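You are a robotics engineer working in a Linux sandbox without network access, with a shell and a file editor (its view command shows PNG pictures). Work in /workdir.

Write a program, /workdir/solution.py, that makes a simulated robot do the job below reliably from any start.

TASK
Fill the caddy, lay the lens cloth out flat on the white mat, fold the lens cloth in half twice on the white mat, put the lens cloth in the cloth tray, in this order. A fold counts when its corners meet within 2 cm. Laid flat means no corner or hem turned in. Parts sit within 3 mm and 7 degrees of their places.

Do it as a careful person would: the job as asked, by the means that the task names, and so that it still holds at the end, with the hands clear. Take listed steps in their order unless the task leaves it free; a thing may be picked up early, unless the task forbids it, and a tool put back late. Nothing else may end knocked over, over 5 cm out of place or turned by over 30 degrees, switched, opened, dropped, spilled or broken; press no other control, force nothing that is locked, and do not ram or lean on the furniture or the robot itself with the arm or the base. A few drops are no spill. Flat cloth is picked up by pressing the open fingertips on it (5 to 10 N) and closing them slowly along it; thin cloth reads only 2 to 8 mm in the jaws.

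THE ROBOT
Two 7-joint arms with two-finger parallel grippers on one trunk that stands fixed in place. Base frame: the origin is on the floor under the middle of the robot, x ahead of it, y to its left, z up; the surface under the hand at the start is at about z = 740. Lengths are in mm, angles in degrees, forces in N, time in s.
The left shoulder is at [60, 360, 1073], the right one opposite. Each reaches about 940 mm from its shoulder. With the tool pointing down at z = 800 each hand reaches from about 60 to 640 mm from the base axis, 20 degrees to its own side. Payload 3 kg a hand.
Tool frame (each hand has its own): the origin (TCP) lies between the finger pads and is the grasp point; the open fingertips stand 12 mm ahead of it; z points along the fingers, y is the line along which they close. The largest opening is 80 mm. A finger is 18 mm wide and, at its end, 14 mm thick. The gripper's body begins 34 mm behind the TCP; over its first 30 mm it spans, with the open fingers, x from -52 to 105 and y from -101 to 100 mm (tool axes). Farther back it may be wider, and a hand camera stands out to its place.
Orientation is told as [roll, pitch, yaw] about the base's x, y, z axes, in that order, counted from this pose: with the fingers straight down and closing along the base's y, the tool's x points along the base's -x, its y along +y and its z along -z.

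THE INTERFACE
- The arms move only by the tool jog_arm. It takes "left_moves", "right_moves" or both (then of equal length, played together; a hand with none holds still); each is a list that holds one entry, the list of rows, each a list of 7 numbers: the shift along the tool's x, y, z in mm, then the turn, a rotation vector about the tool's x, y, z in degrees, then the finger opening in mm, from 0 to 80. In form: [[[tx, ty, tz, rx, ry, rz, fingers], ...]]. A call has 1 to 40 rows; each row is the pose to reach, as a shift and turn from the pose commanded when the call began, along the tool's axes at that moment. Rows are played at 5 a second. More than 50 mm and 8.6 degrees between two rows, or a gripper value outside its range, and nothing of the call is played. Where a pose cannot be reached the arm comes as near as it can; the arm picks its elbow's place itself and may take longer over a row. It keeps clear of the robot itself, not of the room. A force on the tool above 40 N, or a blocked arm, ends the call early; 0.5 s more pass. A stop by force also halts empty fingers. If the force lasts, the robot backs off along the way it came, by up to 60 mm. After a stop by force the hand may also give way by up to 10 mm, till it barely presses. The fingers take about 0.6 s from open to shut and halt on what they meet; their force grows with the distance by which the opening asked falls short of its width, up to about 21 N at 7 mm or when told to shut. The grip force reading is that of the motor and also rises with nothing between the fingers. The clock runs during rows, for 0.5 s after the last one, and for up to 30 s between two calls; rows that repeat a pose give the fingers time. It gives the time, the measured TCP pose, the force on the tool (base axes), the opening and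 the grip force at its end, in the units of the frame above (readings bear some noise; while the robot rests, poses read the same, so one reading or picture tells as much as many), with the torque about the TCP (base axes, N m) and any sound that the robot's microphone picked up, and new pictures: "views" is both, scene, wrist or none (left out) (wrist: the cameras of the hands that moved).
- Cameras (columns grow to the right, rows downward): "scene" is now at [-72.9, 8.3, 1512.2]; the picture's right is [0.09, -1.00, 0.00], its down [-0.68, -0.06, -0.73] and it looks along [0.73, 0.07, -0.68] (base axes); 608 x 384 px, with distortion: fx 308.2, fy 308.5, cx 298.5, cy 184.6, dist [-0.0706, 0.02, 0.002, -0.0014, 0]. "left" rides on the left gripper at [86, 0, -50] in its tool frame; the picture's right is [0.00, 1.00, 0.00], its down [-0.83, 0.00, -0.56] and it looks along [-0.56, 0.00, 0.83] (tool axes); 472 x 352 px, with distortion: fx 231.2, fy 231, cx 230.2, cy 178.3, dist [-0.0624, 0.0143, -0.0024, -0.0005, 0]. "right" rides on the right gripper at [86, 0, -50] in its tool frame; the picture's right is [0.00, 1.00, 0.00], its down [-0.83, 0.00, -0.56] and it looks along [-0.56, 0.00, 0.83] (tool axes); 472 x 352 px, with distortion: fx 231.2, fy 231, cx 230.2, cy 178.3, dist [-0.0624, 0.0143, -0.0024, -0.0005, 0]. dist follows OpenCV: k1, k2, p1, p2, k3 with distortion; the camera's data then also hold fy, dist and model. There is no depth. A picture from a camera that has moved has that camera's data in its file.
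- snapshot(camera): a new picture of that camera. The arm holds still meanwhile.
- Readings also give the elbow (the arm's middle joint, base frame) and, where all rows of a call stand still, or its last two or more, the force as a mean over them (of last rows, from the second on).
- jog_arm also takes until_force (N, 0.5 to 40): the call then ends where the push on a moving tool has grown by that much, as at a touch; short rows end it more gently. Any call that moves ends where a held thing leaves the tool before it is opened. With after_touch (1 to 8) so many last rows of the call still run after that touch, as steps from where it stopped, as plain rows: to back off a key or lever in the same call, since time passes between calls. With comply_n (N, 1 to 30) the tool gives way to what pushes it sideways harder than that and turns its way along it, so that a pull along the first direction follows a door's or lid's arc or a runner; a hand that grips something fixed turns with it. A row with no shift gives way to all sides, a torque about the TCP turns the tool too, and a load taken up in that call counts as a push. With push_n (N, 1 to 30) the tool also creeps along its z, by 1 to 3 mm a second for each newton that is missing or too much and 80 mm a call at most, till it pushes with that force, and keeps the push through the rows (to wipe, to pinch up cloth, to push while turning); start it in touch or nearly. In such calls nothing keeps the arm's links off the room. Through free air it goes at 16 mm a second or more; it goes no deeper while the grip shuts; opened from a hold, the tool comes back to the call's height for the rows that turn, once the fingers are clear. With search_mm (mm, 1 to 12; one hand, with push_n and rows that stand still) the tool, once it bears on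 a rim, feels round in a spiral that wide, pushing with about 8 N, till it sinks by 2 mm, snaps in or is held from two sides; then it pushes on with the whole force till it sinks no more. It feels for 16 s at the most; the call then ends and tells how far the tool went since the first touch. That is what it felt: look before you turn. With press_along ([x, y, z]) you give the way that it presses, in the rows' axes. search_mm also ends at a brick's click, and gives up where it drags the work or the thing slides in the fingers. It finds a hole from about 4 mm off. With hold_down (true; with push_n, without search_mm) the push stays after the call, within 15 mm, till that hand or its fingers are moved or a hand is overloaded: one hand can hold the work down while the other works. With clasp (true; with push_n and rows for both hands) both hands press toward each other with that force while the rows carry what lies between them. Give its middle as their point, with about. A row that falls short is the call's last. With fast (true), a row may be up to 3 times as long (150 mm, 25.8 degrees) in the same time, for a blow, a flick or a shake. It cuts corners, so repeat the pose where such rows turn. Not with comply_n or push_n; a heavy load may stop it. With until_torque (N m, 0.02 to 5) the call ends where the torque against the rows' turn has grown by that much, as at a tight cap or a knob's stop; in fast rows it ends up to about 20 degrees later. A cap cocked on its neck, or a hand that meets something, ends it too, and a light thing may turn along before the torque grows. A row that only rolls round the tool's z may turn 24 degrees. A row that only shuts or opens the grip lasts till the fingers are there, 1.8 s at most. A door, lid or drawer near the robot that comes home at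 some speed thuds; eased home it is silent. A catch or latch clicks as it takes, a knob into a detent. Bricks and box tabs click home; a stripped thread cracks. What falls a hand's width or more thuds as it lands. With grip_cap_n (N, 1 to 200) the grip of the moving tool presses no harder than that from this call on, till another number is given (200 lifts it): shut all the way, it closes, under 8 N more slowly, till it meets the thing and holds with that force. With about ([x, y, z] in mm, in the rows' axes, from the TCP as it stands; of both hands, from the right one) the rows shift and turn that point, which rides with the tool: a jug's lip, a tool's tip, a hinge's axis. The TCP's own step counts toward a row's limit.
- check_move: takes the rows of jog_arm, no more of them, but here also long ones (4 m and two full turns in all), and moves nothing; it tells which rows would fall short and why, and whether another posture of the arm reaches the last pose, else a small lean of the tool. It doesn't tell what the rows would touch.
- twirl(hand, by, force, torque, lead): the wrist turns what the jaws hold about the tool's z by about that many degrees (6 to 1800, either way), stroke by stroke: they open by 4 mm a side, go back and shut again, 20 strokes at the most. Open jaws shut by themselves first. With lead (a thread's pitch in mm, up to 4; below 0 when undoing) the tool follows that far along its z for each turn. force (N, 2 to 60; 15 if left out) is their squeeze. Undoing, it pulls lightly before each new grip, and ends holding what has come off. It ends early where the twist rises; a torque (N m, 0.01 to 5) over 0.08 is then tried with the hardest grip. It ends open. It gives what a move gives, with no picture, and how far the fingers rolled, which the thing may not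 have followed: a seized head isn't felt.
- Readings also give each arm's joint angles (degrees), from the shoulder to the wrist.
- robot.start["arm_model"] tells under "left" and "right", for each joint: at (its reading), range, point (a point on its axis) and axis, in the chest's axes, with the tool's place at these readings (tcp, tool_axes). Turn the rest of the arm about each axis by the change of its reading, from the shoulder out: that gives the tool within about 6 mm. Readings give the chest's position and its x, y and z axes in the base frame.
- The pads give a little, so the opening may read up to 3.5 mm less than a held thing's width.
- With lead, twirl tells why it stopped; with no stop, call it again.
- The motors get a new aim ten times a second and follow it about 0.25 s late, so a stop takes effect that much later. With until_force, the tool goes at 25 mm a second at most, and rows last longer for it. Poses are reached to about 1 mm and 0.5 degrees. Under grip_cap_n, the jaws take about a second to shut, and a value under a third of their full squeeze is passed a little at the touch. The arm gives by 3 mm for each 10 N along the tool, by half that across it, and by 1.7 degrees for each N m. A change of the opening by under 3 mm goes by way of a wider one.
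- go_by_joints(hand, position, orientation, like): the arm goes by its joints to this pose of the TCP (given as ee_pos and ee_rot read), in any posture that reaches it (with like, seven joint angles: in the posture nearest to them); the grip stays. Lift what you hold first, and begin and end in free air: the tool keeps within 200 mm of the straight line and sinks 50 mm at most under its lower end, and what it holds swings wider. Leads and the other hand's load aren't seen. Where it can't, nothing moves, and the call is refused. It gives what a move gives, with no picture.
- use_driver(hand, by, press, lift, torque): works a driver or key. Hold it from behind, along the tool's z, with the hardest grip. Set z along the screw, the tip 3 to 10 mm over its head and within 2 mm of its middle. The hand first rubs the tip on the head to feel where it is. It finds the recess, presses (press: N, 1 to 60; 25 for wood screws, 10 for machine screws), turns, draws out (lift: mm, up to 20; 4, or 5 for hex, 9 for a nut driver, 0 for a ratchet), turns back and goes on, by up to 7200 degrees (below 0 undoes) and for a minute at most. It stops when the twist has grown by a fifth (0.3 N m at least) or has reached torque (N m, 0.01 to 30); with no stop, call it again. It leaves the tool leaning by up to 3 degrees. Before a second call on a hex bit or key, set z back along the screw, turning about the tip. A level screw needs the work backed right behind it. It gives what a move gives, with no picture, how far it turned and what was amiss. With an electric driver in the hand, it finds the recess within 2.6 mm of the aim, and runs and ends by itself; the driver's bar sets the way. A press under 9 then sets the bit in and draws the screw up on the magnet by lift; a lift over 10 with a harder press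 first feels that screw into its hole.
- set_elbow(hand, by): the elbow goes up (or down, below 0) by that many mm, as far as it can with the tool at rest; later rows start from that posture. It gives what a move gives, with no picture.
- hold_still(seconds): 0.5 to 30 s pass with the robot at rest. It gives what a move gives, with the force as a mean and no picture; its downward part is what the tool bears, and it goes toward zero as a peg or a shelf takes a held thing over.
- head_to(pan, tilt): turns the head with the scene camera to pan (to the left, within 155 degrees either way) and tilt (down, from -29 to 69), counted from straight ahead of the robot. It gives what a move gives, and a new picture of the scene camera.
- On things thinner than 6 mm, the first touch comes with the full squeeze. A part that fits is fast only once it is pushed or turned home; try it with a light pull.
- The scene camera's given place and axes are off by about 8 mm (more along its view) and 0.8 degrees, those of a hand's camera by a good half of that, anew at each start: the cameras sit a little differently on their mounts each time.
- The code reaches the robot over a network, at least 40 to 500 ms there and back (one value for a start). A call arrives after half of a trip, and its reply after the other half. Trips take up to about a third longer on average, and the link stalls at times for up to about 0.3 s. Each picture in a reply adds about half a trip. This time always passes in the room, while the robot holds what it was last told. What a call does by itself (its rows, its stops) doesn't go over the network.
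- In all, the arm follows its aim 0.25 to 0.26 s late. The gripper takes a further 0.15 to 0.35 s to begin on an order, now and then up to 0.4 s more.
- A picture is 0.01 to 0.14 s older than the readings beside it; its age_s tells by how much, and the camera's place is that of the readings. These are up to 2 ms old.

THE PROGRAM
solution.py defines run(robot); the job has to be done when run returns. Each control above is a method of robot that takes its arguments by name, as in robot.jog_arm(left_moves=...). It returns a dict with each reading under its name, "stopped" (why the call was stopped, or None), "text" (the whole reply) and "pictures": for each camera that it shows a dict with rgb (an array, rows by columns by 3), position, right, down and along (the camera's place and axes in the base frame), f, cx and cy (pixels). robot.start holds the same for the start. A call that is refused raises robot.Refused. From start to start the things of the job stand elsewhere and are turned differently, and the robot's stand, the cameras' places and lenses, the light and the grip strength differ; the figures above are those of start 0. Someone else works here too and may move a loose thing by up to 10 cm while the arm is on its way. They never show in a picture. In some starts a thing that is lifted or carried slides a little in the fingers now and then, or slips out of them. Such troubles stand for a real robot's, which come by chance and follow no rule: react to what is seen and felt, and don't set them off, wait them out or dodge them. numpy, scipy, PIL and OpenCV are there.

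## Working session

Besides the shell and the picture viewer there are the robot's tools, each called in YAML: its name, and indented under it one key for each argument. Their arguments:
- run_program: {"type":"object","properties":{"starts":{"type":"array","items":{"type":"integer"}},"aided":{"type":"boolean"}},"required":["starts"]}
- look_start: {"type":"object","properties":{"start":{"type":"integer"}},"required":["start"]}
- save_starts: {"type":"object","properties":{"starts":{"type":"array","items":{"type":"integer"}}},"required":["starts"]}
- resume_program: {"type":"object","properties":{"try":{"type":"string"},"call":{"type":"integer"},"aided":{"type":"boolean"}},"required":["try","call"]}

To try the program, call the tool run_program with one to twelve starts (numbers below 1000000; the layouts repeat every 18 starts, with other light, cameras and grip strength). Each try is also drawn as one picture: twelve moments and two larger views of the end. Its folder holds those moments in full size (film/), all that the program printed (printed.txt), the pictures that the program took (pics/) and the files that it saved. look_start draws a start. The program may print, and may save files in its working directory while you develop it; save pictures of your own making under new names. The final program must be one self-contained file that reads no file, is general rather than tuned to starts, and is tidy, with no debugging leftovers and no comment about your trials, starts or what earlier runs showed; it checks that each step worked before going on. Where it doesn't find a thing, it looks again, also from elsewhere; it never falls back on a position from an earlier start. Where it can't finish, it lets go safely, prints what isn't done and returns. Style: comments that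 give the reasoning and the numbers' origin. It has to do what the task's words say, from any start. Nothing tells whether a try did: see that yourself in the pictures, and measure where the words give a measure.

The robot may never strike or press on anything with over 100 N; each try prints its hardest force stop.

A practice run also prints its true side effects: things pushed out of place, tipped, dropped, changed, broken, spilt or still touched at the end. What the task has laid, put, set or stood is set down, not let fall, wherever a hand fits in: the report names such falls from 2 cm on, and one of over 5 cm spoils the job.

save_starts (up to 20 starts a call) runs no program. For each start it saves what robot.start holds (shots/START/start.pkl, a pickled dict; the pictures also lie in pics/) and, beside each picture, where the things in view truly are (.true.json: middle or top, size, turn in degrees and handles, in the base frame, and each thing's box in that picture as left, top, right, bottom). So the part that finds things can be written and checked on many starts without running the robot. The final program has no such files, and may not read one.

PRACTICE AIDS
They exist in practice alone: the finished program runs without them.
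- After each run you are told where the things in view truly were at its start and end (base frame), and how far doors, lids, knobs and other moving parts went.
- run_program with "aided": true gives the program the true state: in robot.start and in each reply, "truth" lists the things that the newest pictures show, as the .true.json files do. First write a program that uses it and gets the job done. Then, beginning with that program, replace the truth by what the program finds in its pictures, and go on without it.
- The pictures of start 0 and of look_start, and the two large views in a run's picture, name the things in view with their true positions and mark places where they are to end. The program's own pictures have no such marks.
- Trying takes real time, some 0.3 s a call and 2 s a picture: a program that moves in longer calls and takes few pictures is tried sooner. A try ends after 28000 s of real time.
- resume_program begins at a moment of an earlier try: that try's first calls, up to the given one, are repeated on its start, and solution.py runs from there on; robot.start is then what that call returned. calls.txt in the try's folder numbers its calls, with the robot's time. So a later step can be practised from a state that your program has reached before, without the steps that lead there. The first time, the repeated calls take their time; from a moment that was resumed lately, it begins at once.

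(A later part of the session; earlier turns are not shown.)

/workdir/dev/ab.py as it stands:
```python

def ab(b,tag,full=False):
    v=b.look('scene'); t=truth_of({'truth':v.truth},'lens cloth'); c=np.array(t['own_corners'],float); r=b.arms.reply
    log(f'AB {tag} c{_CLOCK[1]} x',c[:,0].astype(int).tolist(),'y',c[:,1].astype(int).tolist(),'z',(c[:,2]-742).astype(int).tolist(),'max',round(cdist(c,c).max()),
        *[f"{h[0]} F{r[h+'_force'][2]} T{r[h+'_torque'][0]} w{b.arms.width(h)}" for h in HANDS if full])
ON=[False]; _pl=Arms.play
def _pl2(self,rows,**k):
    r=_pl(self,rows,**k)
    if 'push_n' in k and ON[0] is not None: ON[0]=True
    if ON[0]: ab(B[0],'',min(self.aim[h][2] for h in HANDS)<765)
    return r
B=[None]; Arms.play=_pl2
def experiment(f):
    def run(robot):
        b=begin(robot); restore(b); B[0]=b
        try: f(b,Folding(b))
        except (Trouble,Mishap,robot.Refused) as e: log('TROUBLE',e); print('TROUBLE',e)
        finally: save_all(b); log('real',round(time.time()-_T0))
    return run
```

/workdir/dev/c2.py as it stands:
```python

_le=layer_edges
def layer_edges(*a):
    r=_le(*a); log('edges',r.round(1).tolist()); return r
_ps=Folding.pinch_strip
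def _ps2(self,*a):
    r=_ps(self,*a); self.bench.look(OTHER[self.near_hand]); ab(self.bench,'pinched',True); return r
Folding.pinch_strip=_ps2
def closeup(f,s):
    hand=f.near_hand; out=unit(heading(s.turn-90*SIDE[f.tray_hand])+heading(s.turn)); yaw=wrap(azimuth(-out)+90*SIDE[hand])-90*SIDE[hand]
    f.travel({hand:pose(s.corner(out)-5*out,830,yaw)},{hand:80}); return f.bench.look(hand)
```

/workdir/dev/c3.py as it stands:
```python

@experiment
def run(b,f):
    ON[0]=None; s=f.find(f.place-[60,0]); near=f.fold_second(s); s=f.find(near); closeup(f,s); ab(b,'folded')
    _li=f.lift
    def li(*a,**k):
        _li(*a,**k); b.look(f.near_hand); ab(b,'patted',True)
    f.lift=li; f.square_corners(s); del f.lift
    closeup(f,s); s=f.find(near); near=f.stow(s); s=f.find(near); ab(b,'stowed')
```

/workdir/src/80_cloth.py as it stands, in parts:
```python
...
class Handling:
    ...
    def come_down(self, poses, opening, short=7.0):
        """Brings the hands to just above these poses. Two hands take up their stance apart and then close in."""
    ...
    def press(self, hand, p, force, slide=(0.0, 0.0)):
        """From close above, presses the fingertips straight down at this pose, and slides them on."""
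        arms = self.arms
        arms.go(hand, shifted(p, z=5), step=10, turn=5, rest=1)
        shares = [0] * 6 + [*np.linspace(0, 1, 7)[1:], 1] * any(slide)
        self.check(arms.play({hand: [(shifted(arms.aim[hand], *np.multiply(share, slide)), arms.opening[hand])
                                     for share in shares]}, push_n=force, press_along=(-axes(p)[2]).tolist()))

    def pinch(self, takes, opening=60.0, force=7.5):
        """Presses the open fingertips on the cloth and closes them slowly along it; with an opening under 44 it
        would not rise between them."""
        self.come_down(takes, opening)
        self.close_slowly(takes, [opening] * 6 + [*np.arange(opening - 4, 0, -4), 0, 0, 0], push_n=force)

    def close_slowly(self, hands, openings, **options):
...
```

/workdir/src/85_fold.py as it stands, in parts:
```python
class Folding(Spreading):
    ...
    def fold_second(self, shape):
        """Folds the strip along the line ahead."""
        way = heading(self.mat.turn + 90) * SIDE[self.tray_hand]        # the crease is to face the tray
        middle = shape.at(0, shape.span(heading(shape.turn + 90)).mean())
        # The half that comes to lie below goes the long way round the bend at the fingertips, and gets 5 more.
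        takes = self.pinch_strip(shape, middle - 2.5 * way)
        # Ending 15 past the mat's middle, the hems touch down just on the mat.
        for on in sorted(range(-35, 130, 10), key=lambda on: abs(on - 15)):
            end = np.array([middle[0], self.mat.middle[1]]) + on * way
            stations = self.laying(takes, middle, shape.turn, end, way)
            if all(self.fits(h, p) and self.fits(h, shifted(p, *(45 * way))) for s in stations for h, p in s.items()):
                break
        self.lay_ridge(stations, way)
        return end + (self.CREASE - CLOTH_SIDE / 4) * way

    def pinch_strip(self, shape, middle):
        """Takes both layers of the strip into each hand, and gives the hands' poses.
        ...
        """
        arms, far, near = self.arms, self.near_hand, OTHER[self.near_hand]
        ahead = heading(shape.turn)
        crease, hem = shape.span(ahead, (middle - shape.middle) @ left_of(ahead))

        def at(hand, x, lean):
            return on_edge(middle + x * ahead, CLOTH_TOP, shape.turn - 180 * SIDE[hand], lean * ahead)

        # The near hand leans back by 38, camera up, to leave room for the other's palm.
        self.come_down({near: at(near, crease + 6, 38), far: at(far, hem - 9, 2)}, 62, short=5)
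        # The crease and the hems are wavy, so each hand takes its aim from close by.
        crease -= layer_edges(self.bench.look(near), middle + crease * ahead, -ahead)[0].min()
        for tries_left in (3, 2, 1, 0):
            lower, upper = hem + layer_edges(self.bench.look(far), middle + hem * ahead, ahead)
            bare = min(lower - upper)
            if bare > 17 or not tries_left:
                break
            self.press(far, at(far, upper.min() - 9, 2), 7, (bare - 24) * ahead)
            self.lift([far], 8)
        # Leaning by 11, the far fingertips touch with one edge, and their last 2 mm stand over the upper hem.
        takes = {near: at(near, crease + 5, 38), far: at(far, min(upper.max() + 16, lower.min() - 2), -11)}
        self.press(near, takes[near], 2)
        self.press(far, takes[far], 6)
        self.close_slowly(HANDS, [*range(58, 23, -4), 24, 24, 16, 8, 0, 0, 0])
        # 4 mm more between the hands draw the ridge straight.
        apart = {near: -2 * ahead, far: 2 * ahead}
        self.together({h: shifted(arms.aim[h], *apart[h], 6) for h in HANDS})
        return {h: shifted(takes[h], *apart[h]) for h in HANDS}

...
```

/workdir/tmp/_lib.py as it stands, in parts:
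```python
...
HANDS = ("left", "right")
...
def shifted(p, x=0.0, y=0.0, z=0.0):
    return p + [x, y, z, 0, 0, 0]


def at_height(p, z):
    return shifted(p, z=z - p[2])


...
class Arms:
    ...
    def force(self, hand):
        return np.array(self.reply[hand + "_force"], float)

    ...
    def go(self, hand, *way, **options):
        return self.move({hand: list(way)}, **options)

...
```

```bash
cd /workdir; cat src/60_caddy.py
```

```text
# ----------------------------------------------------------------------------------- filling the caddy

class Grip:
    """Where a held part is in the hand, in the tool's axes."""

    def __init__(self, part, view):
        tool_axes = axes(view.tool)
        self.part, self.place, self.axes = part, (part.place - view.tool[:3]) @ tool_axes, tool_axes.T @ part.axes
        self.place[1] = 0       # the jaws have centred it
        self.first = (self.place, self.axes, *self.fit(view))

    def placed(self, tool):
        return tool[:3] + axes(tool) @ self.place, axes(tool) @ self.axes

    def plumb(self, near, foot):
        """The pose close to near that stands the part upright with its foot at this place."""
        up = self.placed(near)[1][:, 2]
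        upright = swing(unit(up[:2]) * np.degrees(np.arccos(min(up[2], 1)))) @ axes(near)
        return pose_of(foot - upright @ self.place, upright, near[3])

    def fit(self, view):
        """Between flat pads the part can only slide and swing in their plane."""
        tool, tool_axes = view.tool[:3], axes(view.tool)
        ways = np.array([[0, 0, 1, 0, 0, 0], [0, 0, 0, *tool_axes[:, 1]], [*heading(view.tool[3]), 0, 0, 0, 0]])
        _, place, part_axes = nudged([view], self.part, *self.placed(view.tool), ways,
                                     spread((15, 1.5), (20, 2), (6, 1.5)), whole_match, tool)
        for size in (2.0, 0.6):
            _, place, part_axes = nudged([view], self.part, place, part_axes, ways, spread(*[(size, size / 4)] * 3),
                                         edge_match, tool)
        return (place - tool) @ tool_axes, tool_axes.T @ part_axes

    def update(self, view):
        """Follows a slip. A single fit is soft along the camera's view, so only its change since the grip counts,
        and only where that moves the outline plainly."""
        place, part_axes, fit_place, fit_axes = self.first
        new_place, new_axes = self.fit(view)
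        tool, tool_axes = view.tool[:3], axes(view.tool)
        fits = [(tool + tool_axes @ p, tool_axes @ a) for p, a in ((fit_place, fit_axes), (new_place, new_axes))]
        before, after = (view.pixels(self.part.points @ a.T + p) for p, a in fits)
        old, new = (float(whole_match(view, *outline(view, self.part, *fit)[1:])) for fit in fits)
        self.moved = (float(np.linalg.norm(after - before, axis=1).mean()), float(new / old))
        # Another background alone betters the fit by up to 0.4; after a true slip the new fit is twice as good.
        if self.moved[0] > 6 and new > 1.6 * old:
            turn = new_axes @ fit_axes.T
            self.place, self.axes = new_place + turn @ (place - fit_place), turn @ part_axes


class Filling:
    """Stands the parts in their sockets, one by one."""

    CLEAR = TABLE + 128     # over the tallest thing, the blower in its socket, with 14 to spare
    SURE = 1.1              # right fits match 1.3 to 2.4, fits to the bare table under 0.8
    NEAR = 0.9              # from as near as the grip, a lean of a few degrees costs that much of the match

    def __init__(self, bench):
        self.bench, self.arms = bench, bench.arms
        self.parts, self.hand = make_parts(), "left"
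        self.caddy = self.home = None       # home is where the caddy stood at first
        self.caddy_lost = False
        self.width = 0.0                    # of the part, across the planned grip

    def run(self):
        self.find_caddy(self.bench.first_views)
        for index, part in enumerate(self.parts):
            if not self.seated(index):
                self.seek(part, self.bench.first_views, fallen=False)
        tries = np.zeros(len(self.parts), int)
        while not self.filled():
            # A lost part is looked for at once. One that has fallen or gives trouble waits for the others, which
            # leaves more room round it.
            _, index = min((-1 if part.place is None else tries[i] // 3 + part.lying, i)
                           for i, part in enumerate(self.parts) if not self.seated(i))
            tries[index] += 1
            if tries[index] > 20:
                raise Trouble(f"the {self.parts[index].name} is not in the caddy")
            if self.parts[index].place is None:
                self.search(index)
            elif self.parts[index].lying:
                self.stand_up(self.parts[index])
            else:
                self.transfer(index)
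            if self.filled():
                self.find_caddy([], self.caddy)
        self.bench.obstacles = self.obstacles(None)

    def filled(self):
        return all(self.seated(i) for i in range(len(self.parts)))

    # ---- looking

    def above(self, p):
        """The pose raised till fingertips and palm pass over everything on the table."""
        return shifted(p, z=self.CLEAR - min(p[2] - TIP, palm_height(p)))

    def travel(self, goal, opening):
        here = self.arms.aim[self.hand]
        self.arms.go(self.hand, at_height(here, max(here[2], self.above(here)[2])), (goal, opening), rest=3)

    def look_at(self, xy, yaw=0.0, z=905.0):
        """A picture with xy in its middle, where the camera's axis meets things 25 tall."""
        back = 0.675 * (z + 50 - TABLE - 25) - 86
        self.travel(within_reach(self.hand, pose(xy - back * heading(yaw), z, yaw)), 80)
        return self.bench.look(self.hand)

    def sweep(self):
        """Pictures of the table round the caddy and the mat, for when a thing is not where it was."""
        aside = SIDE[self.hand] * np.array([0, 1.0])
        middle = self.bench.mat.middle + [-60, 0]
        for offset, yaw in ((300, 0), (100, -40), (500, 30), (300, -90), (-150, -30)):
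            yield self.look_at(middle + offset * aside, yaw * SIDE[self.hand], 1000)

    def find_caddy(self, views, near=None):
        """Measures the caddy from above and sees which parts stand in it."""
        views = list(views)
        for extra in itertools.chain([None], self.sweep()):
            views += [extra] if extra else []
            rough = find_caddy(views, self.bench.mat) if views else near
            if rough is None:
                continue
            view = self.look_at(rough.middle, z=925)
            inside = [self.seated(i) for i in range(len(self.parts))]
            hiding = [s for i, p in enumerate(self.parts) if inside[i]
                      for s in p.solids(lifted(rough.socket(i), Caddy.FLOOR), turned(np.eye(3), rough.turn).T)]
            caddy = self.measure_caddy(view, rough, 6 if rough is near else 18, hiding)
            if caddy is None:
                continue
            self.caddy, self.home = caddy, caddy.middle if self.home is None or rough is not near else self.home
            for index, part in enumerate(self.parts):
                if self.confirm(index, view):
                    part.place, part.axes = self.seat(index)
                elif inside[index]:
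                    part.place = None
            return
        raise Trouble("the caddy was not found")

    def measure_caddy(self, view, rough, span, hiding):
        """The rims stand out by 0.11 to 0.19 where the fit is right, and by under 0.07 elsewhere. Parts in the
        caddy hide and shade them, but then these show that it has stayed. None if it is not there."""
        caddy, contrast = fit_caddy(view, rough, span, hiding)
        self.found = contrast
        if contrast > 0.085:
            return caddy
        stayed = any(self.seated(i) and self.confirm(i, view) for i in range(len(self.parts)))
        return self.caddy if stayed else None

    def ground(self, xy):
        return Caddy.RIM if self.caddy.covers(xy) else self.bench.ground(xy)

    def seek(self, part, views, fallen=True):
        """Looks for the part in these pictures, and notes where it is. Gives the match, or 0."""
        best = (self.SURE, None, None)
        for lying in (False, True)[:1 + fallen]:
            for spot in mark_spots(views, part, lying, self.bench.tray)[:4]:
                seeing = [v for v in views if v.tool is not None
                          and sample(v.mask("clear"), v.pixels(lifted([spot], TABLE + 30)))[0] > 0.5]
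                seeing = sorted(seeing, key=lambda v: dist(v.place[:2], spot))[:2]
                for view, ground in itertools.product(seeing, {self.ground(spot), self.bench.ground(spot)}):
                    match, place, part_axes = fit_part(view, part, spot, ground, lying, span=18)
                    # Standing and lying can look alike from one side, but not from two.
                    if fallen and match > best[0]:
                        match = np.mean([match_at(v, part, place, part_axes) for v in seeing])
                    if match > best[0] and not self.taken(part, place + part_axes[:, 2] * part.mark_height):
                        best = (match, place, part_axes)
        if best[1] is None:
            return 0.0
        _, part.place, part.axes = best
        return best[0]

    def taken(self, part, place):
        """Whether a find is only another part that is known to stand there."""
        return any(p is not part and p.place is not None and dist(p.place[:2], place[:2]) < 24 for p in self.parts)

    def search(self, index):
        """Looks at the part's socket, under the hand and round the table, and makes sure of a find from two sides."""
        part, here = self.parts[index], self.arms.aim[self.hand][:2]
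        match, part.place, part.axes = fit_leaning(self.two_views(self.caddy.socket(index)), part, *self.seat(index))
        if match > 1.25 and not self.taken(part, part.place + part.axes[:, 2] * part.mark_height):
            if part.lean < 4 and part.place[2] < Caddy.FLOOR + 3:
                part.place, part.axes = self.seat(index)
            return
        for view in itertools.chain((self.look_at(here, z=980) for _ in range(1)), self.sweep()):
            if self.seek(part, [view]):
                views = self.two_views(part.place + part.axes[:, 2] * part.height / 2)
                if self.seek(part, views) > 1.25:
                    if part.lying:
                        part.place, part.axes = fit_propped(views, part)
                    return
        part.place = None
        raise Trouble(f"the {part.name} was not found")

    def two_views(self, point):
        return [self.look_at(point[:2], azimuth(outward(self.hand, point)) + turn, 920) for turn in (-50, 40)]

    def refit(self, part, view, span=12.0):
        """Fits the part anew near where it was, and gives the match."""
        mark = (part.place + part.mark_height * part.axes[:, 2])[:2]
        match, place, part_axes = fit_part(view, part, mark, self.ground(mark), part.lying, span)
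        if match > self.SURE:
            part.place, part.axes = place, part_axes
        return match

    def review(self, view):
        """Brings the places of all loose parts up to date: one that has moved must not get in the hand's way.
        Gives those that the picture should show and does not."""
        loose = [p for i, p in enumerate(self.parts) if p.place is not None and not self.seated(i) and p.level]
        shown = [p for p in loose if sample(view.mask("clear"), view.pixels(p.skin()[::5])).mean() > 0.8]
        return [p for p in shown if not self.still_there(p, view) and self.seek(p, [view], p.lying) < 1.25]

    def still_there(self, part, view):
        """A weak match, as of a white cap against the mat, will do if it has the part where it was."""
        before, match = part.place, self.refit(part, view)
        return match > (self.SURE if dist(part.place, before) < 5 else 1.25)

    def seated(self, index):
        part = self.parts[index]
        return (part.place is not None and part.upright and self.caddy is not None and dist(part.place[:2], self.caddy.socket(index)) < 3
                and abs(part.place[2] - Caddy.FLOOR) < 3)

    def confirm(self, index, view):
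        """Tells whether the picture shows the part down in its socket, rather than on the rim or not at all."""
        part, (socket, upright) = self.parts[index], self.seat(index)
        down, up = (nudged([view], part, socket + [0, 0, z], upright, np.eye(6)[:3], spread((1, 1), (1, 1), (2, 1)),
                           whole_match, socket) for z in (0, Caddy.RIM - Caddy.FLOOR))
        self.verdict = (down[0], up[0])
        # A part in its socket matches 1.3 to 1.9, an empty socket under 0.75.
        return down[0] > max(up[0], 0.95)

    # ---- planning

    def obstacles(self, part):
        return np.concatenate([self.caddy.skin()] + [p.skin() for p in self.parts
                                                     if p is not part and p.place is not None])

    def worth(self, p, opening, obstacles):
        """How good a gripping pose is: room round the hand first, then reach. Below 0 it will not do."""
        near = obstacles[np.linalg.norm(obstacles[:, :2] - p[:2], axis=1) < 190]
        gaps = [hand_gap(shifted(p, z=z), opening, near) for z in (0, 15, 30, 50)] if len(near) else []
        gap, reach = min(gaps + [palm_height(p) - MAT_TOP]), spare_reach(self.hand, p)
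        gap = min(gap, WORK_AREA[1][0] - palm_corners(p)[:, 0].max())
        if gap < 2 or reach < 6 or yaw_room(self.hand, p) < 0:
            return min(gap - 2, reach - 6, yaw_room(self.hand, p)) - 50
        return min(gap, 12) + min(reach, 30) / 4

    def plan(self, index):
        """Gives the pose and the opening for taking the part, and notes the pose for setting it down.

        The hand may lean about the line along which it closes, by the same angle in both; the part stays upright.
        """
        part, obstacles = self.parts[index], self.obstacles(self.parts[index])

        def best(foot, askew, yaws, lean, opening, near_yaw):
            poses = [tipped(pose(foot, foot[2] + part.grip, yaw, lean * heading(yaw)), foot, unit(part.axes[:2, 2]), askew)
                     for yaw in yaws]
            return max(((self.worth(p, opening, obstacles) - 0.01 * abs(p[3] - near_yaw), p) for p in poses),
                       key=lambda c: c[0])

        any_yaw, both_ends = np.arange(-225, 226, 15), np.array([-360, -180, 0, 180])
        plans = []
        for (across, width), lean in itertools.product(zip((0, 90), part.widths), (0, 10, 20, 30, -10, -20)):
            put_yaws, take_yaws = (any_yaw if part.is_round else turn + across + both_ends
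                                   for turn in (self.caddy.turn, azimuth(part.axes[:, 0])))
            put_worth, put = best(self.seat(index)[0], 0, put_yaws, lean, width + 10, 0)
            for room in (18, 10):
                take_worth, take = best(part.place, part.lean, take_yaws, lean, width + room, put[3])
                # A plain, wide-open grip on the broad faces is worth a few mm of room.
                plain = 0.3 * room - 0.15 * abs(lean) - 0.1 * across
                plans.append((put_worth + take_worth + plain, take, put, width + room, width))
        _, take, self.put, opening, self.width = max(plans, key=lambda p: p[0])
        return take, opening

    def route(self, part, take, put):
        """The way for carrying: as low as clears all things, round them if need be, so that little can come of a
        slip. It leaves 17 under the foot, since a part may slide that far down in the fingers."""
        obstacles, radius = self.obstacles(part), np.linalg.norm(part.points[:, :2], axis=1).max()
        detours = [(0, 0)] + list(itertools.product((-70, -130), (0, -70, 70)))
        for foot, detour in itertools.product(np.arange(Caddy.RIM + 18, self.CLEAR + 12, 12), detours):
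            start, end = (at_height(p, foot + part.grip) for p in (take, put))
            via = shifted(end, *detour)
            via[3:] += (start - end)[3:] * dist(via[:2], end[:2]) / (dist(via[:2], end[:2]) + dist(via[:2], start[:2]))
            way = np.concatenate([np.linspace(start, via, 16), np.linspace(via, end, 8)])
            tall = obstacles[obstacles[:, 2] > foot - 17, :2]
            gaps = np.array([(hand_gap(p, self.width, obstacles),
                              np.linalg.norm(tall - p[:2], axis=1).min(initial=99) - radius) for p in way])
            if np.all(gaps.min(0) >= np.minimum(10, gaps[[0, -1]].min(0) - 1)):
                break
        return [start, via, end]

    def free_spot(self, part, poses_at):
        """The best of the poses that poses_at gives for spots on the mat."""
        obstacles = self.obstacles(part)
        spots = self.bench.mat.middle + spread((60, 60), (60, 60)) + [-30, 40 * SIDE[self.hand]]
        return max((p for xy in spots for p in poses_at(xy)), key=lambda p: self.worth(p, 80, obstacles)
                   + min(np.linalg.norm(obstacles[:, :2] - p[:2], axis=1).min(), 130) / 10)

    # ---- doing

    def approach(self, part, plan):
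        """Brings the open hand down round the part. plan gives the pose for that and the opening, from the part's
        place as last seen. Tells whether the part is there as planned."""
        arms, hand, upright = self.arms, self.hand, part.upright
        # The part may have been moved meanwhile, so the aim is taken from straight above it.
        for attempt in range(5):
            take, opening = plan()
            if attempt and dist(arms.aim[hand][:2], take[:2]) < 15 and dist(arms.aim[hand][3:], take[3:]) < 12:
                break
            self.travel(self.above(take), opening)
            if part in self.review(self.bench.look(hand)) or part.upright != upright:
                part.place = None
                return False
        before = shifted(take, *(45 * (np.array([0, 0, 1]) if part.lying else part.axes[:, 2])))
        arms.go(hand, (self.above(before), opening), before, step=25)
        if not arms.go(hand, take, step=5, rest=3, until_force=8):
            self.let_go(part, opening)
            return False
        seen = part.place
        if upright and (self.refit(part, self.bench.look(hand), 6) < self.NEAR or dist(part.place, seen) > 5):
            self.let_go(part, opening)
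            return False
        take[:2] += (part.place - seen)[:2]
        if dist(arms.measured(hand)[:2], take[:2]) > 1.5:
            arms.trim(hand, take)
        arms.grip({hand: 0}, rows=2)
        if not self.holds():
            self.let_go(part, opening)
        return part.place is not None

    def let_go(self, part, opening):
        """Opens the hand and raises it. Where the part is now has to be seen anew."""
        self.arms.grip({self.hand: opening}, rows=2)
        here = self.arms.aim[self.hand]
        self.arms.go(self.hand, at_height(here, max(here[2], self.above(here)[2])), step=30, rest=2)
        part.place = None

    def transfer(self, index):
        """One try at taking the part to its socket. Whatever comes of it, the hand ends empty."""
        part, arms, hand = self.parts[index], self.arms, self.hand
        if not self.approach(part, lambda: self.plan(index)):
            return
        grip, take = Grip(part, self.bench.look(hand)), arms.aim[hand]
        way = self.route(part, take, self.put)
        if not part.upright:
            way.insert(0, shifted(take, *(16 * part.axes[:, 2])))
        way.append(at_height(way[-1], Caddy.RIM + 18 + part.grip))
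        seated = arms.go(hand, *way, step=30, rest=3) and self.holds() and self.insert(index, grip)
        if not seated and self.holds():
            arms.go(hand, *way[::-1], at_height(take, take[2] + 20), step=25)
            arms.go(hand, shifted(take, z=-4), step=4, until_force=3)
        self.let_go(part, self.width + 10)
        if seated and self.confirm(index, self.bench.look(hand)):
            part.place, part.axes = self.seat(index)
        if self.caddy_lost:
            self.caddy_lost = False
            self.find_caddy([], self.caddy)

    def stand_up(self, part):
        """One try at standing a fallen part on a free spot of the mat.

        The hand takes it leaning 21 degrees toward the foot and swings on by 90; in both poses the palm just clears
        the table. Where that first pose can't be had, the part is only laid down a better way round.
        """
        arms, hand, height = self.arms, self.hand, 46.0

        def plan():
            skin = (part.skin() - part.place) @ part.axes
            across = skin[abs(skin[:, 2] - height) < 9] @ part.axes.T[:, :2] @ left_of(part.axes[:2, 2])
            self.width, spot = np.ptp(across), part.place + height * part.axes[:, 2]
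            opening, footward = min(self.width + 22, 80), azimuth(-part.axes[:2, 2])
            low = max(spot[2], self.ground(spot) + 16)
            poses = [within_reach(hand, pose(spot, low, footward + turn)) for turn in (-360, -180, 0, 180)]
            poses += [pose(spot, low, footward + turn, 21 * heading(footward)) for turn in (-360, 0)]
            worths = np.array([self.worth(p, opening, self.obstacles(part)) for p in poses])
            worths[4:] += 30 if part.level else -999
            self.standing = worths.argmax() > 3
            return poses[worths.argmax()], opening

        if not self.approach(part, plan):
            return
        take = arms.aim[hand]

        def poses_at(xy):
            out = azimuth(outward(hand, xy))
            if self.standing:
                return [pose(xy, MAT_TOP + height, yaw, -69 * heading(yaw))
                        for yaw in out - SIDE[hand] * np.array([175, 150, 125])]
            return [pose(xy, take[2] - self.ground(take) + MAT_TOP, out + turn, turned(take[4:], out + turn - take[3]))
                    for turn in SIDE[hand] * np.array([45, -135])]

        put = self.free_spot(part, poses_at)
        level = pose(put, 0, put[3], turned(take[4:], put[3] - take[3]))
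        if arms.go(hand, self.above(take), self.above(level), self.above(put), shifted(put, z=18), step=30):
            arms.go(hand, shifted(put, z=-6), step=3, until_force=2.5)
        opening = min(self.width + 22, 80)
        arms.grip({hand: opening}, rows=2)
        if self.standing:
            # Back along the fingers first, or the palm would catch the part's top.
            back = shifted(arms.aim[hand], *(-45 * axes(put)[:, 2]))
            arms.go(hand, back, self.above(back), self.above(pose(put, 0, put[3])), step=30)
        self.let_go(part, opening)

    def holds(self):
        # The pads give by up to 3.5.
        return self.width - 6 < self.arms.width(self.hand) < self.width + 4

    def insert(self, index, grip):
        """Lowers the held part into its socket. Tells whether it stands on the socket's floor.

        The sockets leave 1 mm a side, no more than the arm's own play. So the foot goes in tilted, with its low
        edge well inside the rim; the slanting edge then centres it as a chamfer would.
        """
        part, arms, hand = self.parts[index], self.arms, self.hand
        self.note = []
        for tilt, inside, press in ((13, 3.0, 0.3), (15, 4.0, 1.5), (15, 5.0, 3.0)):
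            view = self.bench.look(hand)
            grip.update(view)
            hiding = part.solids(*grip.placed(view.tool))
            hiding += [s for i, p in enumerate(self.parts) if self.seated(i) for s in p.solids(p.place, p.axes)]
            caddy = self.measure_caddy(view, self.caddy, 6, hiding)
            if caddy is None:
                self.caddy_lost = True
                return False
            self.move_caddy(caddy)
            socket, clear = lifted(self.caddy.socket(index), Caddy.RIM), arms.aim[hand]
            level = grip.plumb(clear, socket)
            if not part.is_round:
                level[3] += wrap(self.caddy.turn - azimuth(grip.placed(level)[1][:, 0]), 180)
                level = grip.plumb(level, socket)
            toward, edge, dip = self.entry(part, grip, level, tilt)

            def stage(back, depth, angle):
                # The tilted flank overhangs the foot's edge; back counts from the flank at the rim's height.
                back += max(depth, 0) * np.tan(np.radians(angle))
                return shifted(tipped(level, edge, toward, angle), *(-back * toward), -depth)

            deep = Caddy.RIM - Caddy.FLOOR
            arms.go(hand, stage(inside, -10, tilt), stage(inside, -3, tilt), step=8, turn=5, rest=1)
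            arms.go(hand, stage(inside, 1.5, tilt), stage(-press, 2.5, tilt), stage(-press, dip + 1.5, tilt),
                    stage(-press, dip + 3, 0), stage(0, deep + 4, 0), step=2, turn=2, until_force=7)
            self.note.append((self.found, self.caddy.middle, toward, arms.measured(hand)[2] - level[2] + deep))
            if not self.holds():
                return False
            # After a slide in the fingers the floor comes that much earlier than reckoned, but the rim comes 15.
            if arms.measured(hand)[2] < level[2] - deep + 5:
                return True
            arms.go(hand, shifted(arms.aim[hand], z=12), clear, step=8, turn=5, rest=3)
        return False

    def entry(self, part, grip, level, tilt):
        """The way to tilt the part that leaves most room: that direction, the foot's lowest point, and how deep
        this gets before the foot's sides meet the rim. A box goes in corner first."""
        obstacles, (place, part_axes) = self.obstacles(part), grip.placed(level)
        foot = part.points[part.points[:, 2] == 0] @ part_axes.T + place
        tall = obstacles[obstacles[:, 2] > Caddy.RIM + 5]

        def room(toward):
            p = tipped(level, foot[np.argmax(foot[:, :2] @ toward)], toward, tilt)
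            beside = cdist(part.skin(*grip.placed(p))[::3], tall[::3]).min() if len(tall) else 10
            # The foot may nudge the caddy a little that way, which had best be toward where it stood.
            homeward = np.clip(toward @ (self.home - self.caddy.middle), -2, 2)
            # The part can swing between the pads, but has to follow a tilt across them.
            across = abs(toward @ axes(level)[:2, 1])
            return self.worth(p, self.width, obstacles) + min(beside, 10) + 1.5 * homeward + 8 * across

        toward = max(heading(level[3] + (np.arange(0, 360, 30) if part.is_round else np.arange(45, 360, 90))).T,
                     key=room)
        dip = np.sin(np.radians(tilt)) * np.abs(part.points[part.points[:, 2] == 0, 1]).max()
        return toward, foot[np.argmax(foot[:, :2] @ toward)], dip

    def move_caddy(self, caddy):
        """Notes the caddy's new place; what stands in it has gone along."""
        inside = [i for i in range(len(self.parts)) if self.seated(i)]
        self.caddy = caddy
        for i in inside:
            self.parts[i].place, self.parts[i].axes = self.seat(i)

    def seat(self, index):
        return lifted(self.caddy.socket(index), Caddy.FLOOR), turned(np.eye(3), self.caddy.turn).T
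```

```bash
cd /workdir; python3 - <<'E'
import re
s=open('src/85_fold.py').read()
old=s[s.index("        self.press(near, takes[near], 2)\n"):s.index("        # 4 mm more between the hands")]
new='''        self.press(near, takes[near], 7)
        self.ease(near, 2)
        self.press(far, takes[far], 7)
        self.close_slowly(HANDS, [*range(58, 23, -4), 24, 24])
        try:
            self.close_slowly(HANDS, [16, 8, 0, 0, 0])
        except Slip:
            for hand in sorted(set(HANDS) - self.holding):
                arms.go(hand, shifted(takes[hand], z=10), (shifted(takes[hand], z=10), 62), rest=3)
                self.press(hand, takes[hand], 6)
                self.close_slowly([hand], [*range(58, 0, -4), 0, 0, 0])
'''
s=s.replace(old,new)
s=s.replace("takes = self.pinch_strip(shape, middle - 2.5 * way)","takes = self.pinch_strip(shape, middle - way)")
s=s.replace("and gets 5 more.","and gets 2 more.")
open('src/85_fold.py','w').write(s)
s=open('src/80_cloth.py').read()
s=s.replace('''    def pinch(self, takes, opening=60.0''','''    def ease(self, hand, force):
        """Raises a pressing hand till it presses with about this force; each mm takes 2.2 N off."""
        for _ in range(3):
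            if (excess := self.arms.force(hand)[2] - force) > 0.3:
                self.arms.go(hand, shifted(self.arms.aim[hand], z=excess / 2.2), rest=3)

    def pinch(self, takes, opening=60.0''')
open('src/80_cloth.py','w').write(s)
E
dev/mk.sh dev/cl.py dev/rs.py dev/ab.py dev/c2.py dev/c3.py
```

```text
(no output)
```

resume_program:
  try: "079_start2"
  call: 270
  aided: true

```text
start 2: the program ran to its end; ended at 641 s after 14 calls; force stops 0; side effects: clean cloth is still touched; picture: runs/090_start2/film.png
truly, at the start (base frame, mm): air blower middle [714.0, 406.0, 794.0], turned 121.0 degrees; fluid bottle middle [716.0, 522.0, 782.0], turned -25.0 degrees; swab tube middle [568.0, 359.0, 780.0], turned -107.0 degrees; dust brush middle [699.0, 295.0, 773.0], turned 11.0 degrees; tissue pack middle [689.0, 217.0, 772.0], turned 107.0 degrees; lens cloth middle [609.0, -196.0, 764.0], its own corners [[689.0, -186.0, 741.0], [662.0, -259.0, 741.0], [588.0, -286.0, 749.0], [614.0, -101.0, 741.0]], 22% lying open; white mat top [740.0, 100.0, 742.0], turned -90.0 degrees; clean tray top [918.0, -220.0, 744.0], turned -67.0 degrees; caddy middle [810.0, 415.0, 752.0], turned -90.0 degrees
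truly, at the end (base frame, mm): air blower middle [810.0, 508.0, 802.0], turned 121.0 degrees; fluid bottle middle [809.0, 453.0, 790.0], turned 20.0 degrees; swab tube middle [809.0, 406.0, 788.0], turned -107.0 degrees; tissue pack middle [808.0, 321.0, 778.0], turned -180.0 degrees; lens cloth middle [661.0, 81.0, 745.0], its own corners [[719.0, -56.0, 751.0], [721.0, -48.0, 750.0], [721.0, 215.0, 744.0], [722.0, 216.0, 743.0]], 50% lying open; white mat top [740.0, 100.0, 742.0], turned -90.0 degrees; caddy middle [809.0, 416.0, 752.0], turned -90.0 degrees; leaflet middle [1105.0, 174.0, 873.0], turned -88.0 degrees
TROUBLE stopped in row 1 (left hand): the arm was blocked (arm near the other arm); the commanded pose is now the measured one
```

```bash
cd /workdir; grep -E 'AB|real|!!|edges|TROUB|MISH|SEE' runs/090_start2/log.txt | cut -c1-220
```

```text
[622s c4] SEE shot 1 a0.471 at [661, 82] t1 [143, 278] blunt 15 hems 3  TRUE [[719, -56], [723, -51], [722, 219], [722, 216]] sides [272, 6, 270, 3] max 275 top 752 open 0.5
edges [[3.0, 1.0], [3.0, 1.0]]
edges [[0.0, 0.0], [0.0, 0.0]]
[641s c14] !! jog_arm stopped: stopped in row 1 (left hand): the arm was blocked (arm near the other arm); the commanded pose is now the measured one
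  MISHAP c14 in fold_second: stopped in row 1 (left hand): the arm was blocked (arm near the other arm); the commanded pose is now the measured one [62.1, 62.3]
TROUBLE stopped in row 1 (left hand): the arm was blocked (arm near the other arm); the commanded pose is now the measured one
real 43
```

```bash
cd /workdir; cat runs/090_start2/joints.txt; echo; head -16 runs/089_start2/joints.txt; echo; head -24 runs/088_start2/joints.txt; tail -20 runs/090_start2/calls.txt | cut -c1-200
```

```text
3 622 jog_ ([575, 83, 1029], [0, 10, 30, 114, -6, 58, 32]) ([460, -317, 1030], [-3, -23, 9, 148, 4, 54, -17])
5 628 jog_ ([712, 180, 941], [-22, 38, 44, 96, -31, 57, -124]) ([586, -62, 943], [15, 14, 12, 128, -66, 19, -74])
6 630 jog_ ([730, 194, 929], [-23, 42, 46, 92, -36, 58, -145]) ([603, -28, 931], [19, 20, 12, 121, -77, 21, -82])
7 631 go_b ([731, 194, 929], [-8, 35, 26, 94, -19, 54, -154]) ([602, -28, 931], [19, 20, 12, 121, -78, 21, -82])
8 633 jog_ ([731, 83, 794], [5, 54, 22, 82, -26, 47, -143]) ([603, 82, 799], [31, 44, 10, 100, -86, 28, -68])
9 635 jog_ ([730, 84, 761], [6, 58, 21, 81, -26, 45, -143]) ([603, 83, 764], [32, 49, 9, 98, -89, 27, -64])
12 636 jog_ ([730, 84, 762], [6, 58, 21, 81, -26, 45, -143]) ([603, 83, 764], [32, 49, 9, 98, -89, 27, -64])
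13 640 jog_ ([709, 84, 756], [-7, 62, 38, 85, -48, 48, -131]) ([603, 83, 764], [32, 49, 9, 98, -89, 27, -64])
14 641 jog_ ([709, 84, 757], [-7, 62, 38, 85, -48, 48, -131]) ([603, 83, 764], [32, 49, 9, 98, -89, 27, -64])

3 622 jog_ ([575, 83, 1029], [0, 10, 30, 114, -6, 58, 32]) ([460, -317, 1030], [-3, -23, 9, 148, 4, 54, -17])
5 628 jog_ ([713, 182, 941], [-22, 38, 44, 96, -31, 57, -125]) ([586, -61, 943], [16, 14, 12, 128, -66, 19, -74])
6 629 jog_ ([731, 196, 929], [-23, 42, 46, 92, -35, 58, -146]) ([603, -26, 931], [19, 20, 12, 121, -77, 21, -82])
7 631 go_b ([731, 196, 929], [-8, 35, 26, 94, -19, 54, -155]) ([603, -27, 931], [19, 20, 12, 121, -77, 21, -82])
8 633 jog_ ([731, 85, 794], [5, 54, 22, 82, -25, 47, -143]) ([603, 84, 799], [31, 44, 10, 100, -85, 28, -68])
9 634 jog_ ([730, 85, 761], [6, 58, 21, 81, -27, 44, -143]) ([602, 85, 764], [32, 49, 9, 97, -88, 27, -65])
12 636 jog_ ([731, 86, 761], [6, 58, 21, 81, -26, 44, -143]) ([602, 84, 764], [32, 49, 9, 97, -88, 27, -65])
13 640 jog_ ([710, 84, 756], [-6, 61, 36, 85, -46, 47, -132]) ([602, 84, 764], [32, 49, 9, 97, -88, 27, -65])
14 641 jog_ ([707, 84, 760], [-7, 60, 37, 86, -46, 47, -132]) ([602, 84, 764], [32, 49, 9, 97, -88, 27, -65])
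16 642 jog_ ([707, 84, 760], [-7, 60, 37, 86, -46, 47, -132]) ([601, 84, 764], [32, 49, 9, 98, -88, 28, -64])
17 644 jog_ ([707, 84, 760], [-7, 60, 37, 86, -46, 47, -132]) ([601, 84, 759], [32, 49, 9, 97, -89, 28, -64])
18 646 jog_ ([722, 84, 762], [-3, 69, 40, 67, -36, 67, -143]) ([601, 84, 759], [32, 49, 9, 97, -89, 28, -64])
19 648 jog_ ([723, 85, 757], [-3, 70, 39, 66, -36, 67, -143]) ([601, 84, 759], [32, 49, 9, 97, -89, 28, -64])
20 658 jog_ ([723, 85, 757], [-3, 70, 39, 66, -36, 67, -143]) ([601, 84, 759], [32, 49, 8, 97, -89, 28, -64])

3 622 jog_ ([575, 83, 1029], [0, 10, 30, 114, -6, 58, 32]) ([460, -317, 1030], [-3, -23, 9, 148, 4, 54, -17])
5 628 jog_ ([712, 180, 942], [-21, 38, 44, 96, -31, 57, -124]) ([586, -63, 942], [16, 14, 12, 128, -66, 18, -74])
6 629 jog_ ([731, 194, 929], [-23, 43, 46, 92, -35, 58, -146]) ([602, -28, 931], [19, 20, 12, 121, -78, 21, -82])
7 631 go_b ([731, 194, 929], [-8, 36, 26, 93, -18, 54, -155]) ([602, -28, 931], [19, 20, 12, 121, -78, 21, -82])
8 633 jog_ ([731, 84, 794], [5, 54, 22, 82, -26, 47, -143]) ([603, 82, 799], [31, 44, 10, 100, -86, 28, -68])
9 634 jog_ ([730, 84, 760], [6, 58, 21, 81, -27, 45, -143]) ([602, 84, 763], [32, 49, 9, 98, -89, 27, -64])
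11 636 jog_ ([730, 84, 761], [6, 58, 21, 81, -27, 45, -143]) ([602, 82, 764], [32, 48, 9, 98, -89, 27, -64])
12 638 jog_ ([730, 84, 761], [6, 58, 21, 81, -27, 45, -143]) ([602, 82, 759], [32, 49, 8, 97, -90, 27, -63])
13 639 hold ([730, 84, 761], [6, 58, 21, 81, -27, 45, -143]) ([602, 82, 758], [32, 49, 8, 97, -90, 27, -63])
14 640 jog_ ([730, 84, 761], [6, 58, 21, 81, -27, 45, -143]) ([602, 82, 759], [32, 49, 9, 97, -88, 28, -65])
15 642 hold ([730, 84, 761], [6, 58, 21, 81, -27, 45, -143]) ([602, 82, 759], [32, 49, 9, 97, -88, 28, -65])
16 643 jog_ ([730, 84, 761], [6, 58, 21, 81, -27, 45, -143]) ([602, 82, 758], [32, 49, 8, 97, -90, 27, -63])
17 644 hold ([730, 84, 761], [6, 58, 21, 81, -27, 45, -143]) ([602, 82, 758], [32, 49, 8, 97, -90, 27, -63])
18 645 jog_ ([730, 84, 761], [6, 58, 21, 81, -27, 45, -143]) ([602, 82, 759], [32, 49, 8, 97, -90, 26, -62])
19 647 jog_ ([730, 84, 761], [6, 58, 21, 81, -27, 45, -143]) ([602, 82, 759], [32, 49, 8, 97, -90, 26, -62])
20 648 jog_ ([730, 84, 761], [6, 58, 21, 81, -27, 45, -143]) ([602, 82, 759], [32, 49, 8, 97, -90, 26, -62])
21 650 jog_ ([730, 84, 761], [6, 58, 21, 81, -27, 45, -143]) ([602, 82, 759], [32, 49, 8, 97, -90, 26, -62])
23 651 jog_ ([731, 83, 762], [6, 58, 22, 80, -26, 45, -143]) ([602, 82, 759], [32, 49, 8, 97, -90, 26, -62])
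24 655 jog_ ([709, 83, 756], [-4, 60, 34, 85, -43, 46, -134]) ([602, 82, 759], [32, 49, 8, 97, -90, 26, -63])
25 656 jog_ ([708, 83, 761], [-5, 59, 34, 86, -42, 47, -134]) ([602, 82, 759], [32, 49, 8, 97, -90, 26, -63])
27 658 jog_ ([722, 84, 762], [-2, 68, 37, 67, -34, 66, -143]) ([602, 82, 759], [32, 49, 8, 97, -90, 26, -63])
28 660 jog_ ([722, 84, 757], [-2, 68, 37, 67, -34, 66, -144]) ([602, 82, 759], [32, 49, 8, 97, -90, 26, -63])
31 667 jog_ ([723, 83, 757], [-1, 68, 37, 66, -34, 66, -144]) ([601, 82, 759], [32, 49, 8, 98, -91, 26, -62])
34 670 jog_ ([723, 84, 757], [-1, 68, 37, 66, -34, 66, -144]) ([601, 82, 759], [32, 49, 8, 98, -90, 26, -63])
265 605.8 s jog_arm
266 609.5 s jog_arm
267 612.8 s jog_arm
268 614.5 s jog_arm
269 618.9 s jog_arm
270 619.1 s snapshot
271 619.5 s snapshot
272 619.8 s snapshot
273 621.7 s jog_arm
274 621.9 s snapshot
275 627.8 s jog_arm
276 629.5 s jog_arm
277 631.0 s go_by_joints
278 633.4 s jog_arm
279 634.7 s jog_arm
280 634.9 s snapshot
281 635.3 s snapshot
282 636.5 s jog_arm
283 639.9 s jog_arm
284 640.7 s jog_arm
```

View /workdir/runs/090_start2/film.png

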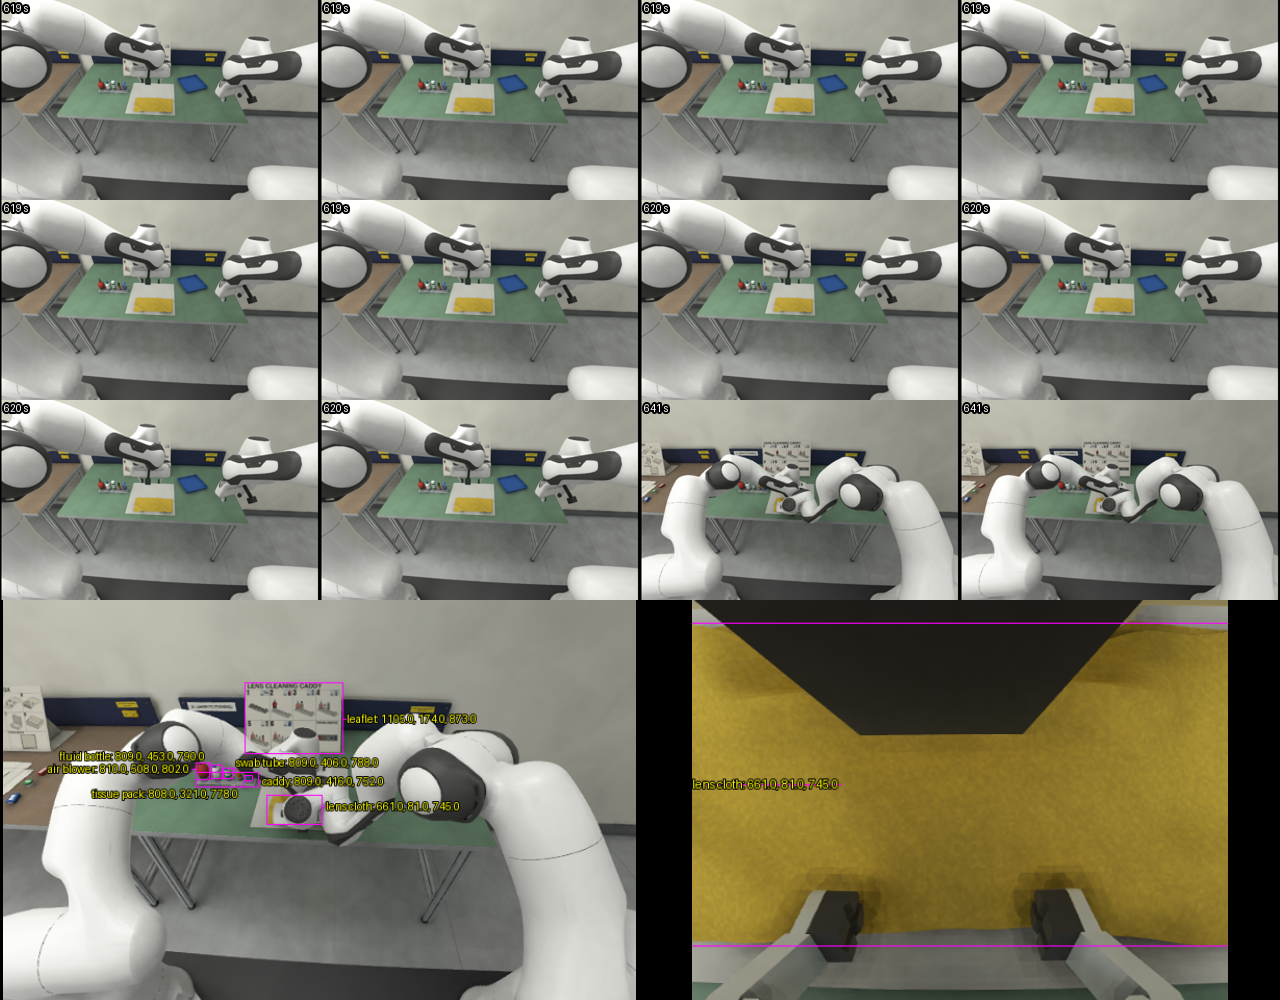

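```bash
cd /workdir; python3 - <<'E'
s=open('src/85_fold.py').read()
s=s.replace('''        # The near hand leans back by 38, camera up, to leave room for the other's palm.
        self.come_down({near: at(near, crease + 6, 38), far: at(far, hem - 9, 2)}, 62, short=5)''','''        # To leave room for the other's palm, the near hand leans back by 38, camera up, and waits behind the crease.
        self.come_down({near: shifted(at(near, crease - 12, 38), z=8), far: at(far, hem - 9, 2)}, 62, short=5)''')
open('src/85_fold.py','w').write(s)
s=open('src/80_cloth.py').read()
s=s.replace('''        arms.go(hand, shifted(p, z=5), step=10, turn=5, rest=1)
''','''        arms.go(hand, at_height(p, max(arms.aim[hand][2], p[2] + 5)), shifted(p, z=5), step=10, turn=5, rest=1)
''')
open('src/80_cloth.py','w').write(s)
E
dev/mk.sh dev/cl.py dev/rs.py dev/ab.py dev/c2.py dev/c3.py
```

```text
(no output)
```

resume_program:
  try: "079_start2"
  call: 270
  aided: true

```text
start 2: the program ran to its end; ended at 821 s after 88 calls; force stops 0; side effects: none; picture: runs/091_start2/film.png
truly, at the start (base frame, mm): air blower middle [714.0, 406.0, 794.0], turned 121.0 degrees; fluid bottle middle [716.0, 522.0, 782.0], turned -25.0 degrees; swab tube middle [568.0, 359.0, 780.0], turned -107.0 degrees; dust brush middle [699.0, 295.0, 773.0], turned 11.0 degrees; tissue pack middle [689.0, 217.0, 772.0], turned 107.0 degrees; lens cloth middle [609.0, -196.0, 764.0], its own corners [[689.0, -186.0, 741.0], [662.0, -259.0, 741.0], [588.0, -286.0, 749.0], [614.0, -101.0, 741.0]], 22% lying open; white mat top [740.0, 100.0, 742.0], turned -90.0 degrees; clean tray top [918.0, -220.0, 744.0], turned -67.0 degrees; caddy middle [810.0, 415.0, 752.0], turned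 -90.0 degrees
truly, at the end (base frame, mm): air blower middle [810.0, 508.0, 802.0], turned 121.0 degrees; fluid bottle middle [809.0, 453.0, 790.0], turned 20.0 degrees; swab tube middle [809.0, 406.0, 788.0], turned -107.0 degrees; dust brush middle [808.0, 364.0, 781.0], turned 12.0 degrees; tissue pack middle [808.0, 321.0, 778.0], turned -180.0 degrees; lens cloth middle [653.0, -222.0, 750.0], its own corners [[632.0, -127.0, 745.0], [643.0, -130.0, 745.0], [627.0, -145.0, 751.0], [621.0, -143.0, 748.0]], 26% lying open; white mat top [740.0, 100.0, 742.0], turned -90.0 degrees; clean tray top [661.0, -211.0, 744.0], turned -125.0 degrees; cloth tray middle [661.0, -211.0, 750.0], turned -125.0 degrees
```

```bash
cd /workdir; grep -E 'AB|real|!!|edges|TROUB|MISH|SEE' runs/091_start2/log.txt | cut -c1-220
```

```text
[622s c4] SEE shot 1 a0.471 at [661, 82] t1 [143, 278] blunt 15 hems 3  TRUE [[719, -56], [723, -51], [722, 219], [722, 216]] sides [272, 6, 270, 3] max 275 top 752 open 0.5
edges [[2.5, 1.0], [2.5, 1.0]]
edges [[1.0, 1.0], [1.0, 1.0]]
edges [[0.5, 0.0], [-19.0, -17.0]]
edges [[0.0, -0.5], [-22.5, -19.0]]
AB pinched c31 x [727, 725, 725, 732] y [-36, -30, 200, 194] z [6, 7, 4, 1] max 236 l F-0.1 T0.01 w2.3 r F-0.8 T-0.01 w1.9
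[706s c41] SEE shot 8 a0.247 at [660, 135] t-1 [144, 147] blunt 28 hems 0  TRUE [[724, 201], [725, 186], [727, 198], [726, 205]] sides [4, 15, 15, 12] max 19 top 764 open 0.26
AB folded c44 x [724, 725, 727, 726] y [201, 186, 198, 205] z [1, 1, 11, 1] max 19
AB patted c52 x [723, 725, 728, 725] y [195, 186, 192, 198] z [1, 1, 10, 1] max 12 l F0.8 T-0.04 w5.5 r F0.6 T-0.03 w79.9
AB patted c60 x [719, 721, 725, 721] y [197, 185, 192, 199] z [1, 1, 14, 1] max 15 l F0.3 T0.0 w5.5 r F0.8 T0.01 w79.9
[749s c64] SEE shot 16 a0.243 at [658, 132] t-2 [143, 145] blunt 29 hems 0  TRUE [[719, 197], [721, 185], [725, 192], [721, 199]] sides [2, 12, 15, 15] max 15 top 764 open 0.26
[783s c78] SEE shot 19 a0.243 at [658, 132] t-3 [145, 144] blunt 29 hems 0  TRUE [[719, 197], [721, 185], [725, 192], [721, 199]] sides [2, 12, 15, 15] max 15 top 764 open 0.26
[820s c87] SEE shot 20 a0.235 at [652, -225] t-34 [145, 149] blunt 27 hems 0  TRUE [[632, -127], [643, -130], [627, -145], [621, -143]] sides [19, 11, 22, 7] max 26 top 779 open 0.26
AB stowed c88 x [632, 643, 627, 621] y [-127, -130, -145, -143] z [3, 3, 9, 6] max 26
real 324
```

```bash
cd /workdir; cat dev/hands.py; cat dev/tops.py; python3 dev/hands.py 3 0.9 091_start2:8,9,11,13,15,20
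```

```text
import sys; sys.path.insert(0,'/workdir/dev')
from shots import *
cols=int(sys.argv[1]); sc=float(sys.argv[2]); ims=[]
for a in sys.argv[3:]:
    run,ids=a.split(':'); vs,mat=load(run); hv=[v for v in vs if v.name!='scene']
    for v in ([hv[int(i)] for i in ids.split(',')] if ids else hv): ims.append(img(v,sc))
sheet(ims,cols,'/workdir/tmp/a.png')
# top-down rectified crops with the true corners: tops.py cols RUN:ids ...
import sys; sys.path.insert(0,'/workdir/dev')
from shots import *
cols=int(sys.argv[1]); ims=[]
for a in sys.argv[2:]:
    run,ids=a.split(':'); vs,mat=load(run)
    for i in ids.split(','):
        v=vs[int(i)]; t=tr(v,'lens cloth'); c=np.array(t['own_corners']) if t else None
        mid=c[:,:2].mean(0) if t else mat.middle; n=280; k=1.45
        yy,xx=np.meshgrid(mid[1]+k*(n/2-np.arange(n)),mid[0]+k*(n/2-np.arange(n)))
        px=v.pixels(np.stack([xx,yy,np.full_like(xx,745)],-1)); im=np.clip(L.sample(v.rgb*215,px),0,255).astype(np.uint8)[...,::-1].copy()
        if t:
            for q in c:
                p=(int(n/2-(q[1]-mid[1])/k),int(n/2-(q[0]-mid[0])/k)); cv2.circle(im,p,3,(0,0,255),-1); cv2.putText(im,str(int(q[2]-742)),(p[0]+4,p[1]),0,.35,(255,0,0),1)
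        cv2.putText(im,f'{run[-7:]} #{i} c{v.call}',(3,12),0,0.42,(0,0,0),1); ims.append(im)
sheet(ims,cols,'/workdir/tmp/a.png')Traceback (most recent call last):
  File "/workdir/dev/hands.py", line 6, in <module>
    for v in ([hv[int(i)] for i in ids.split(',')] if ids else hv): ims.append(img(v,sc))
               ~~^^^^^^^^
IndexError: list index out of range
```

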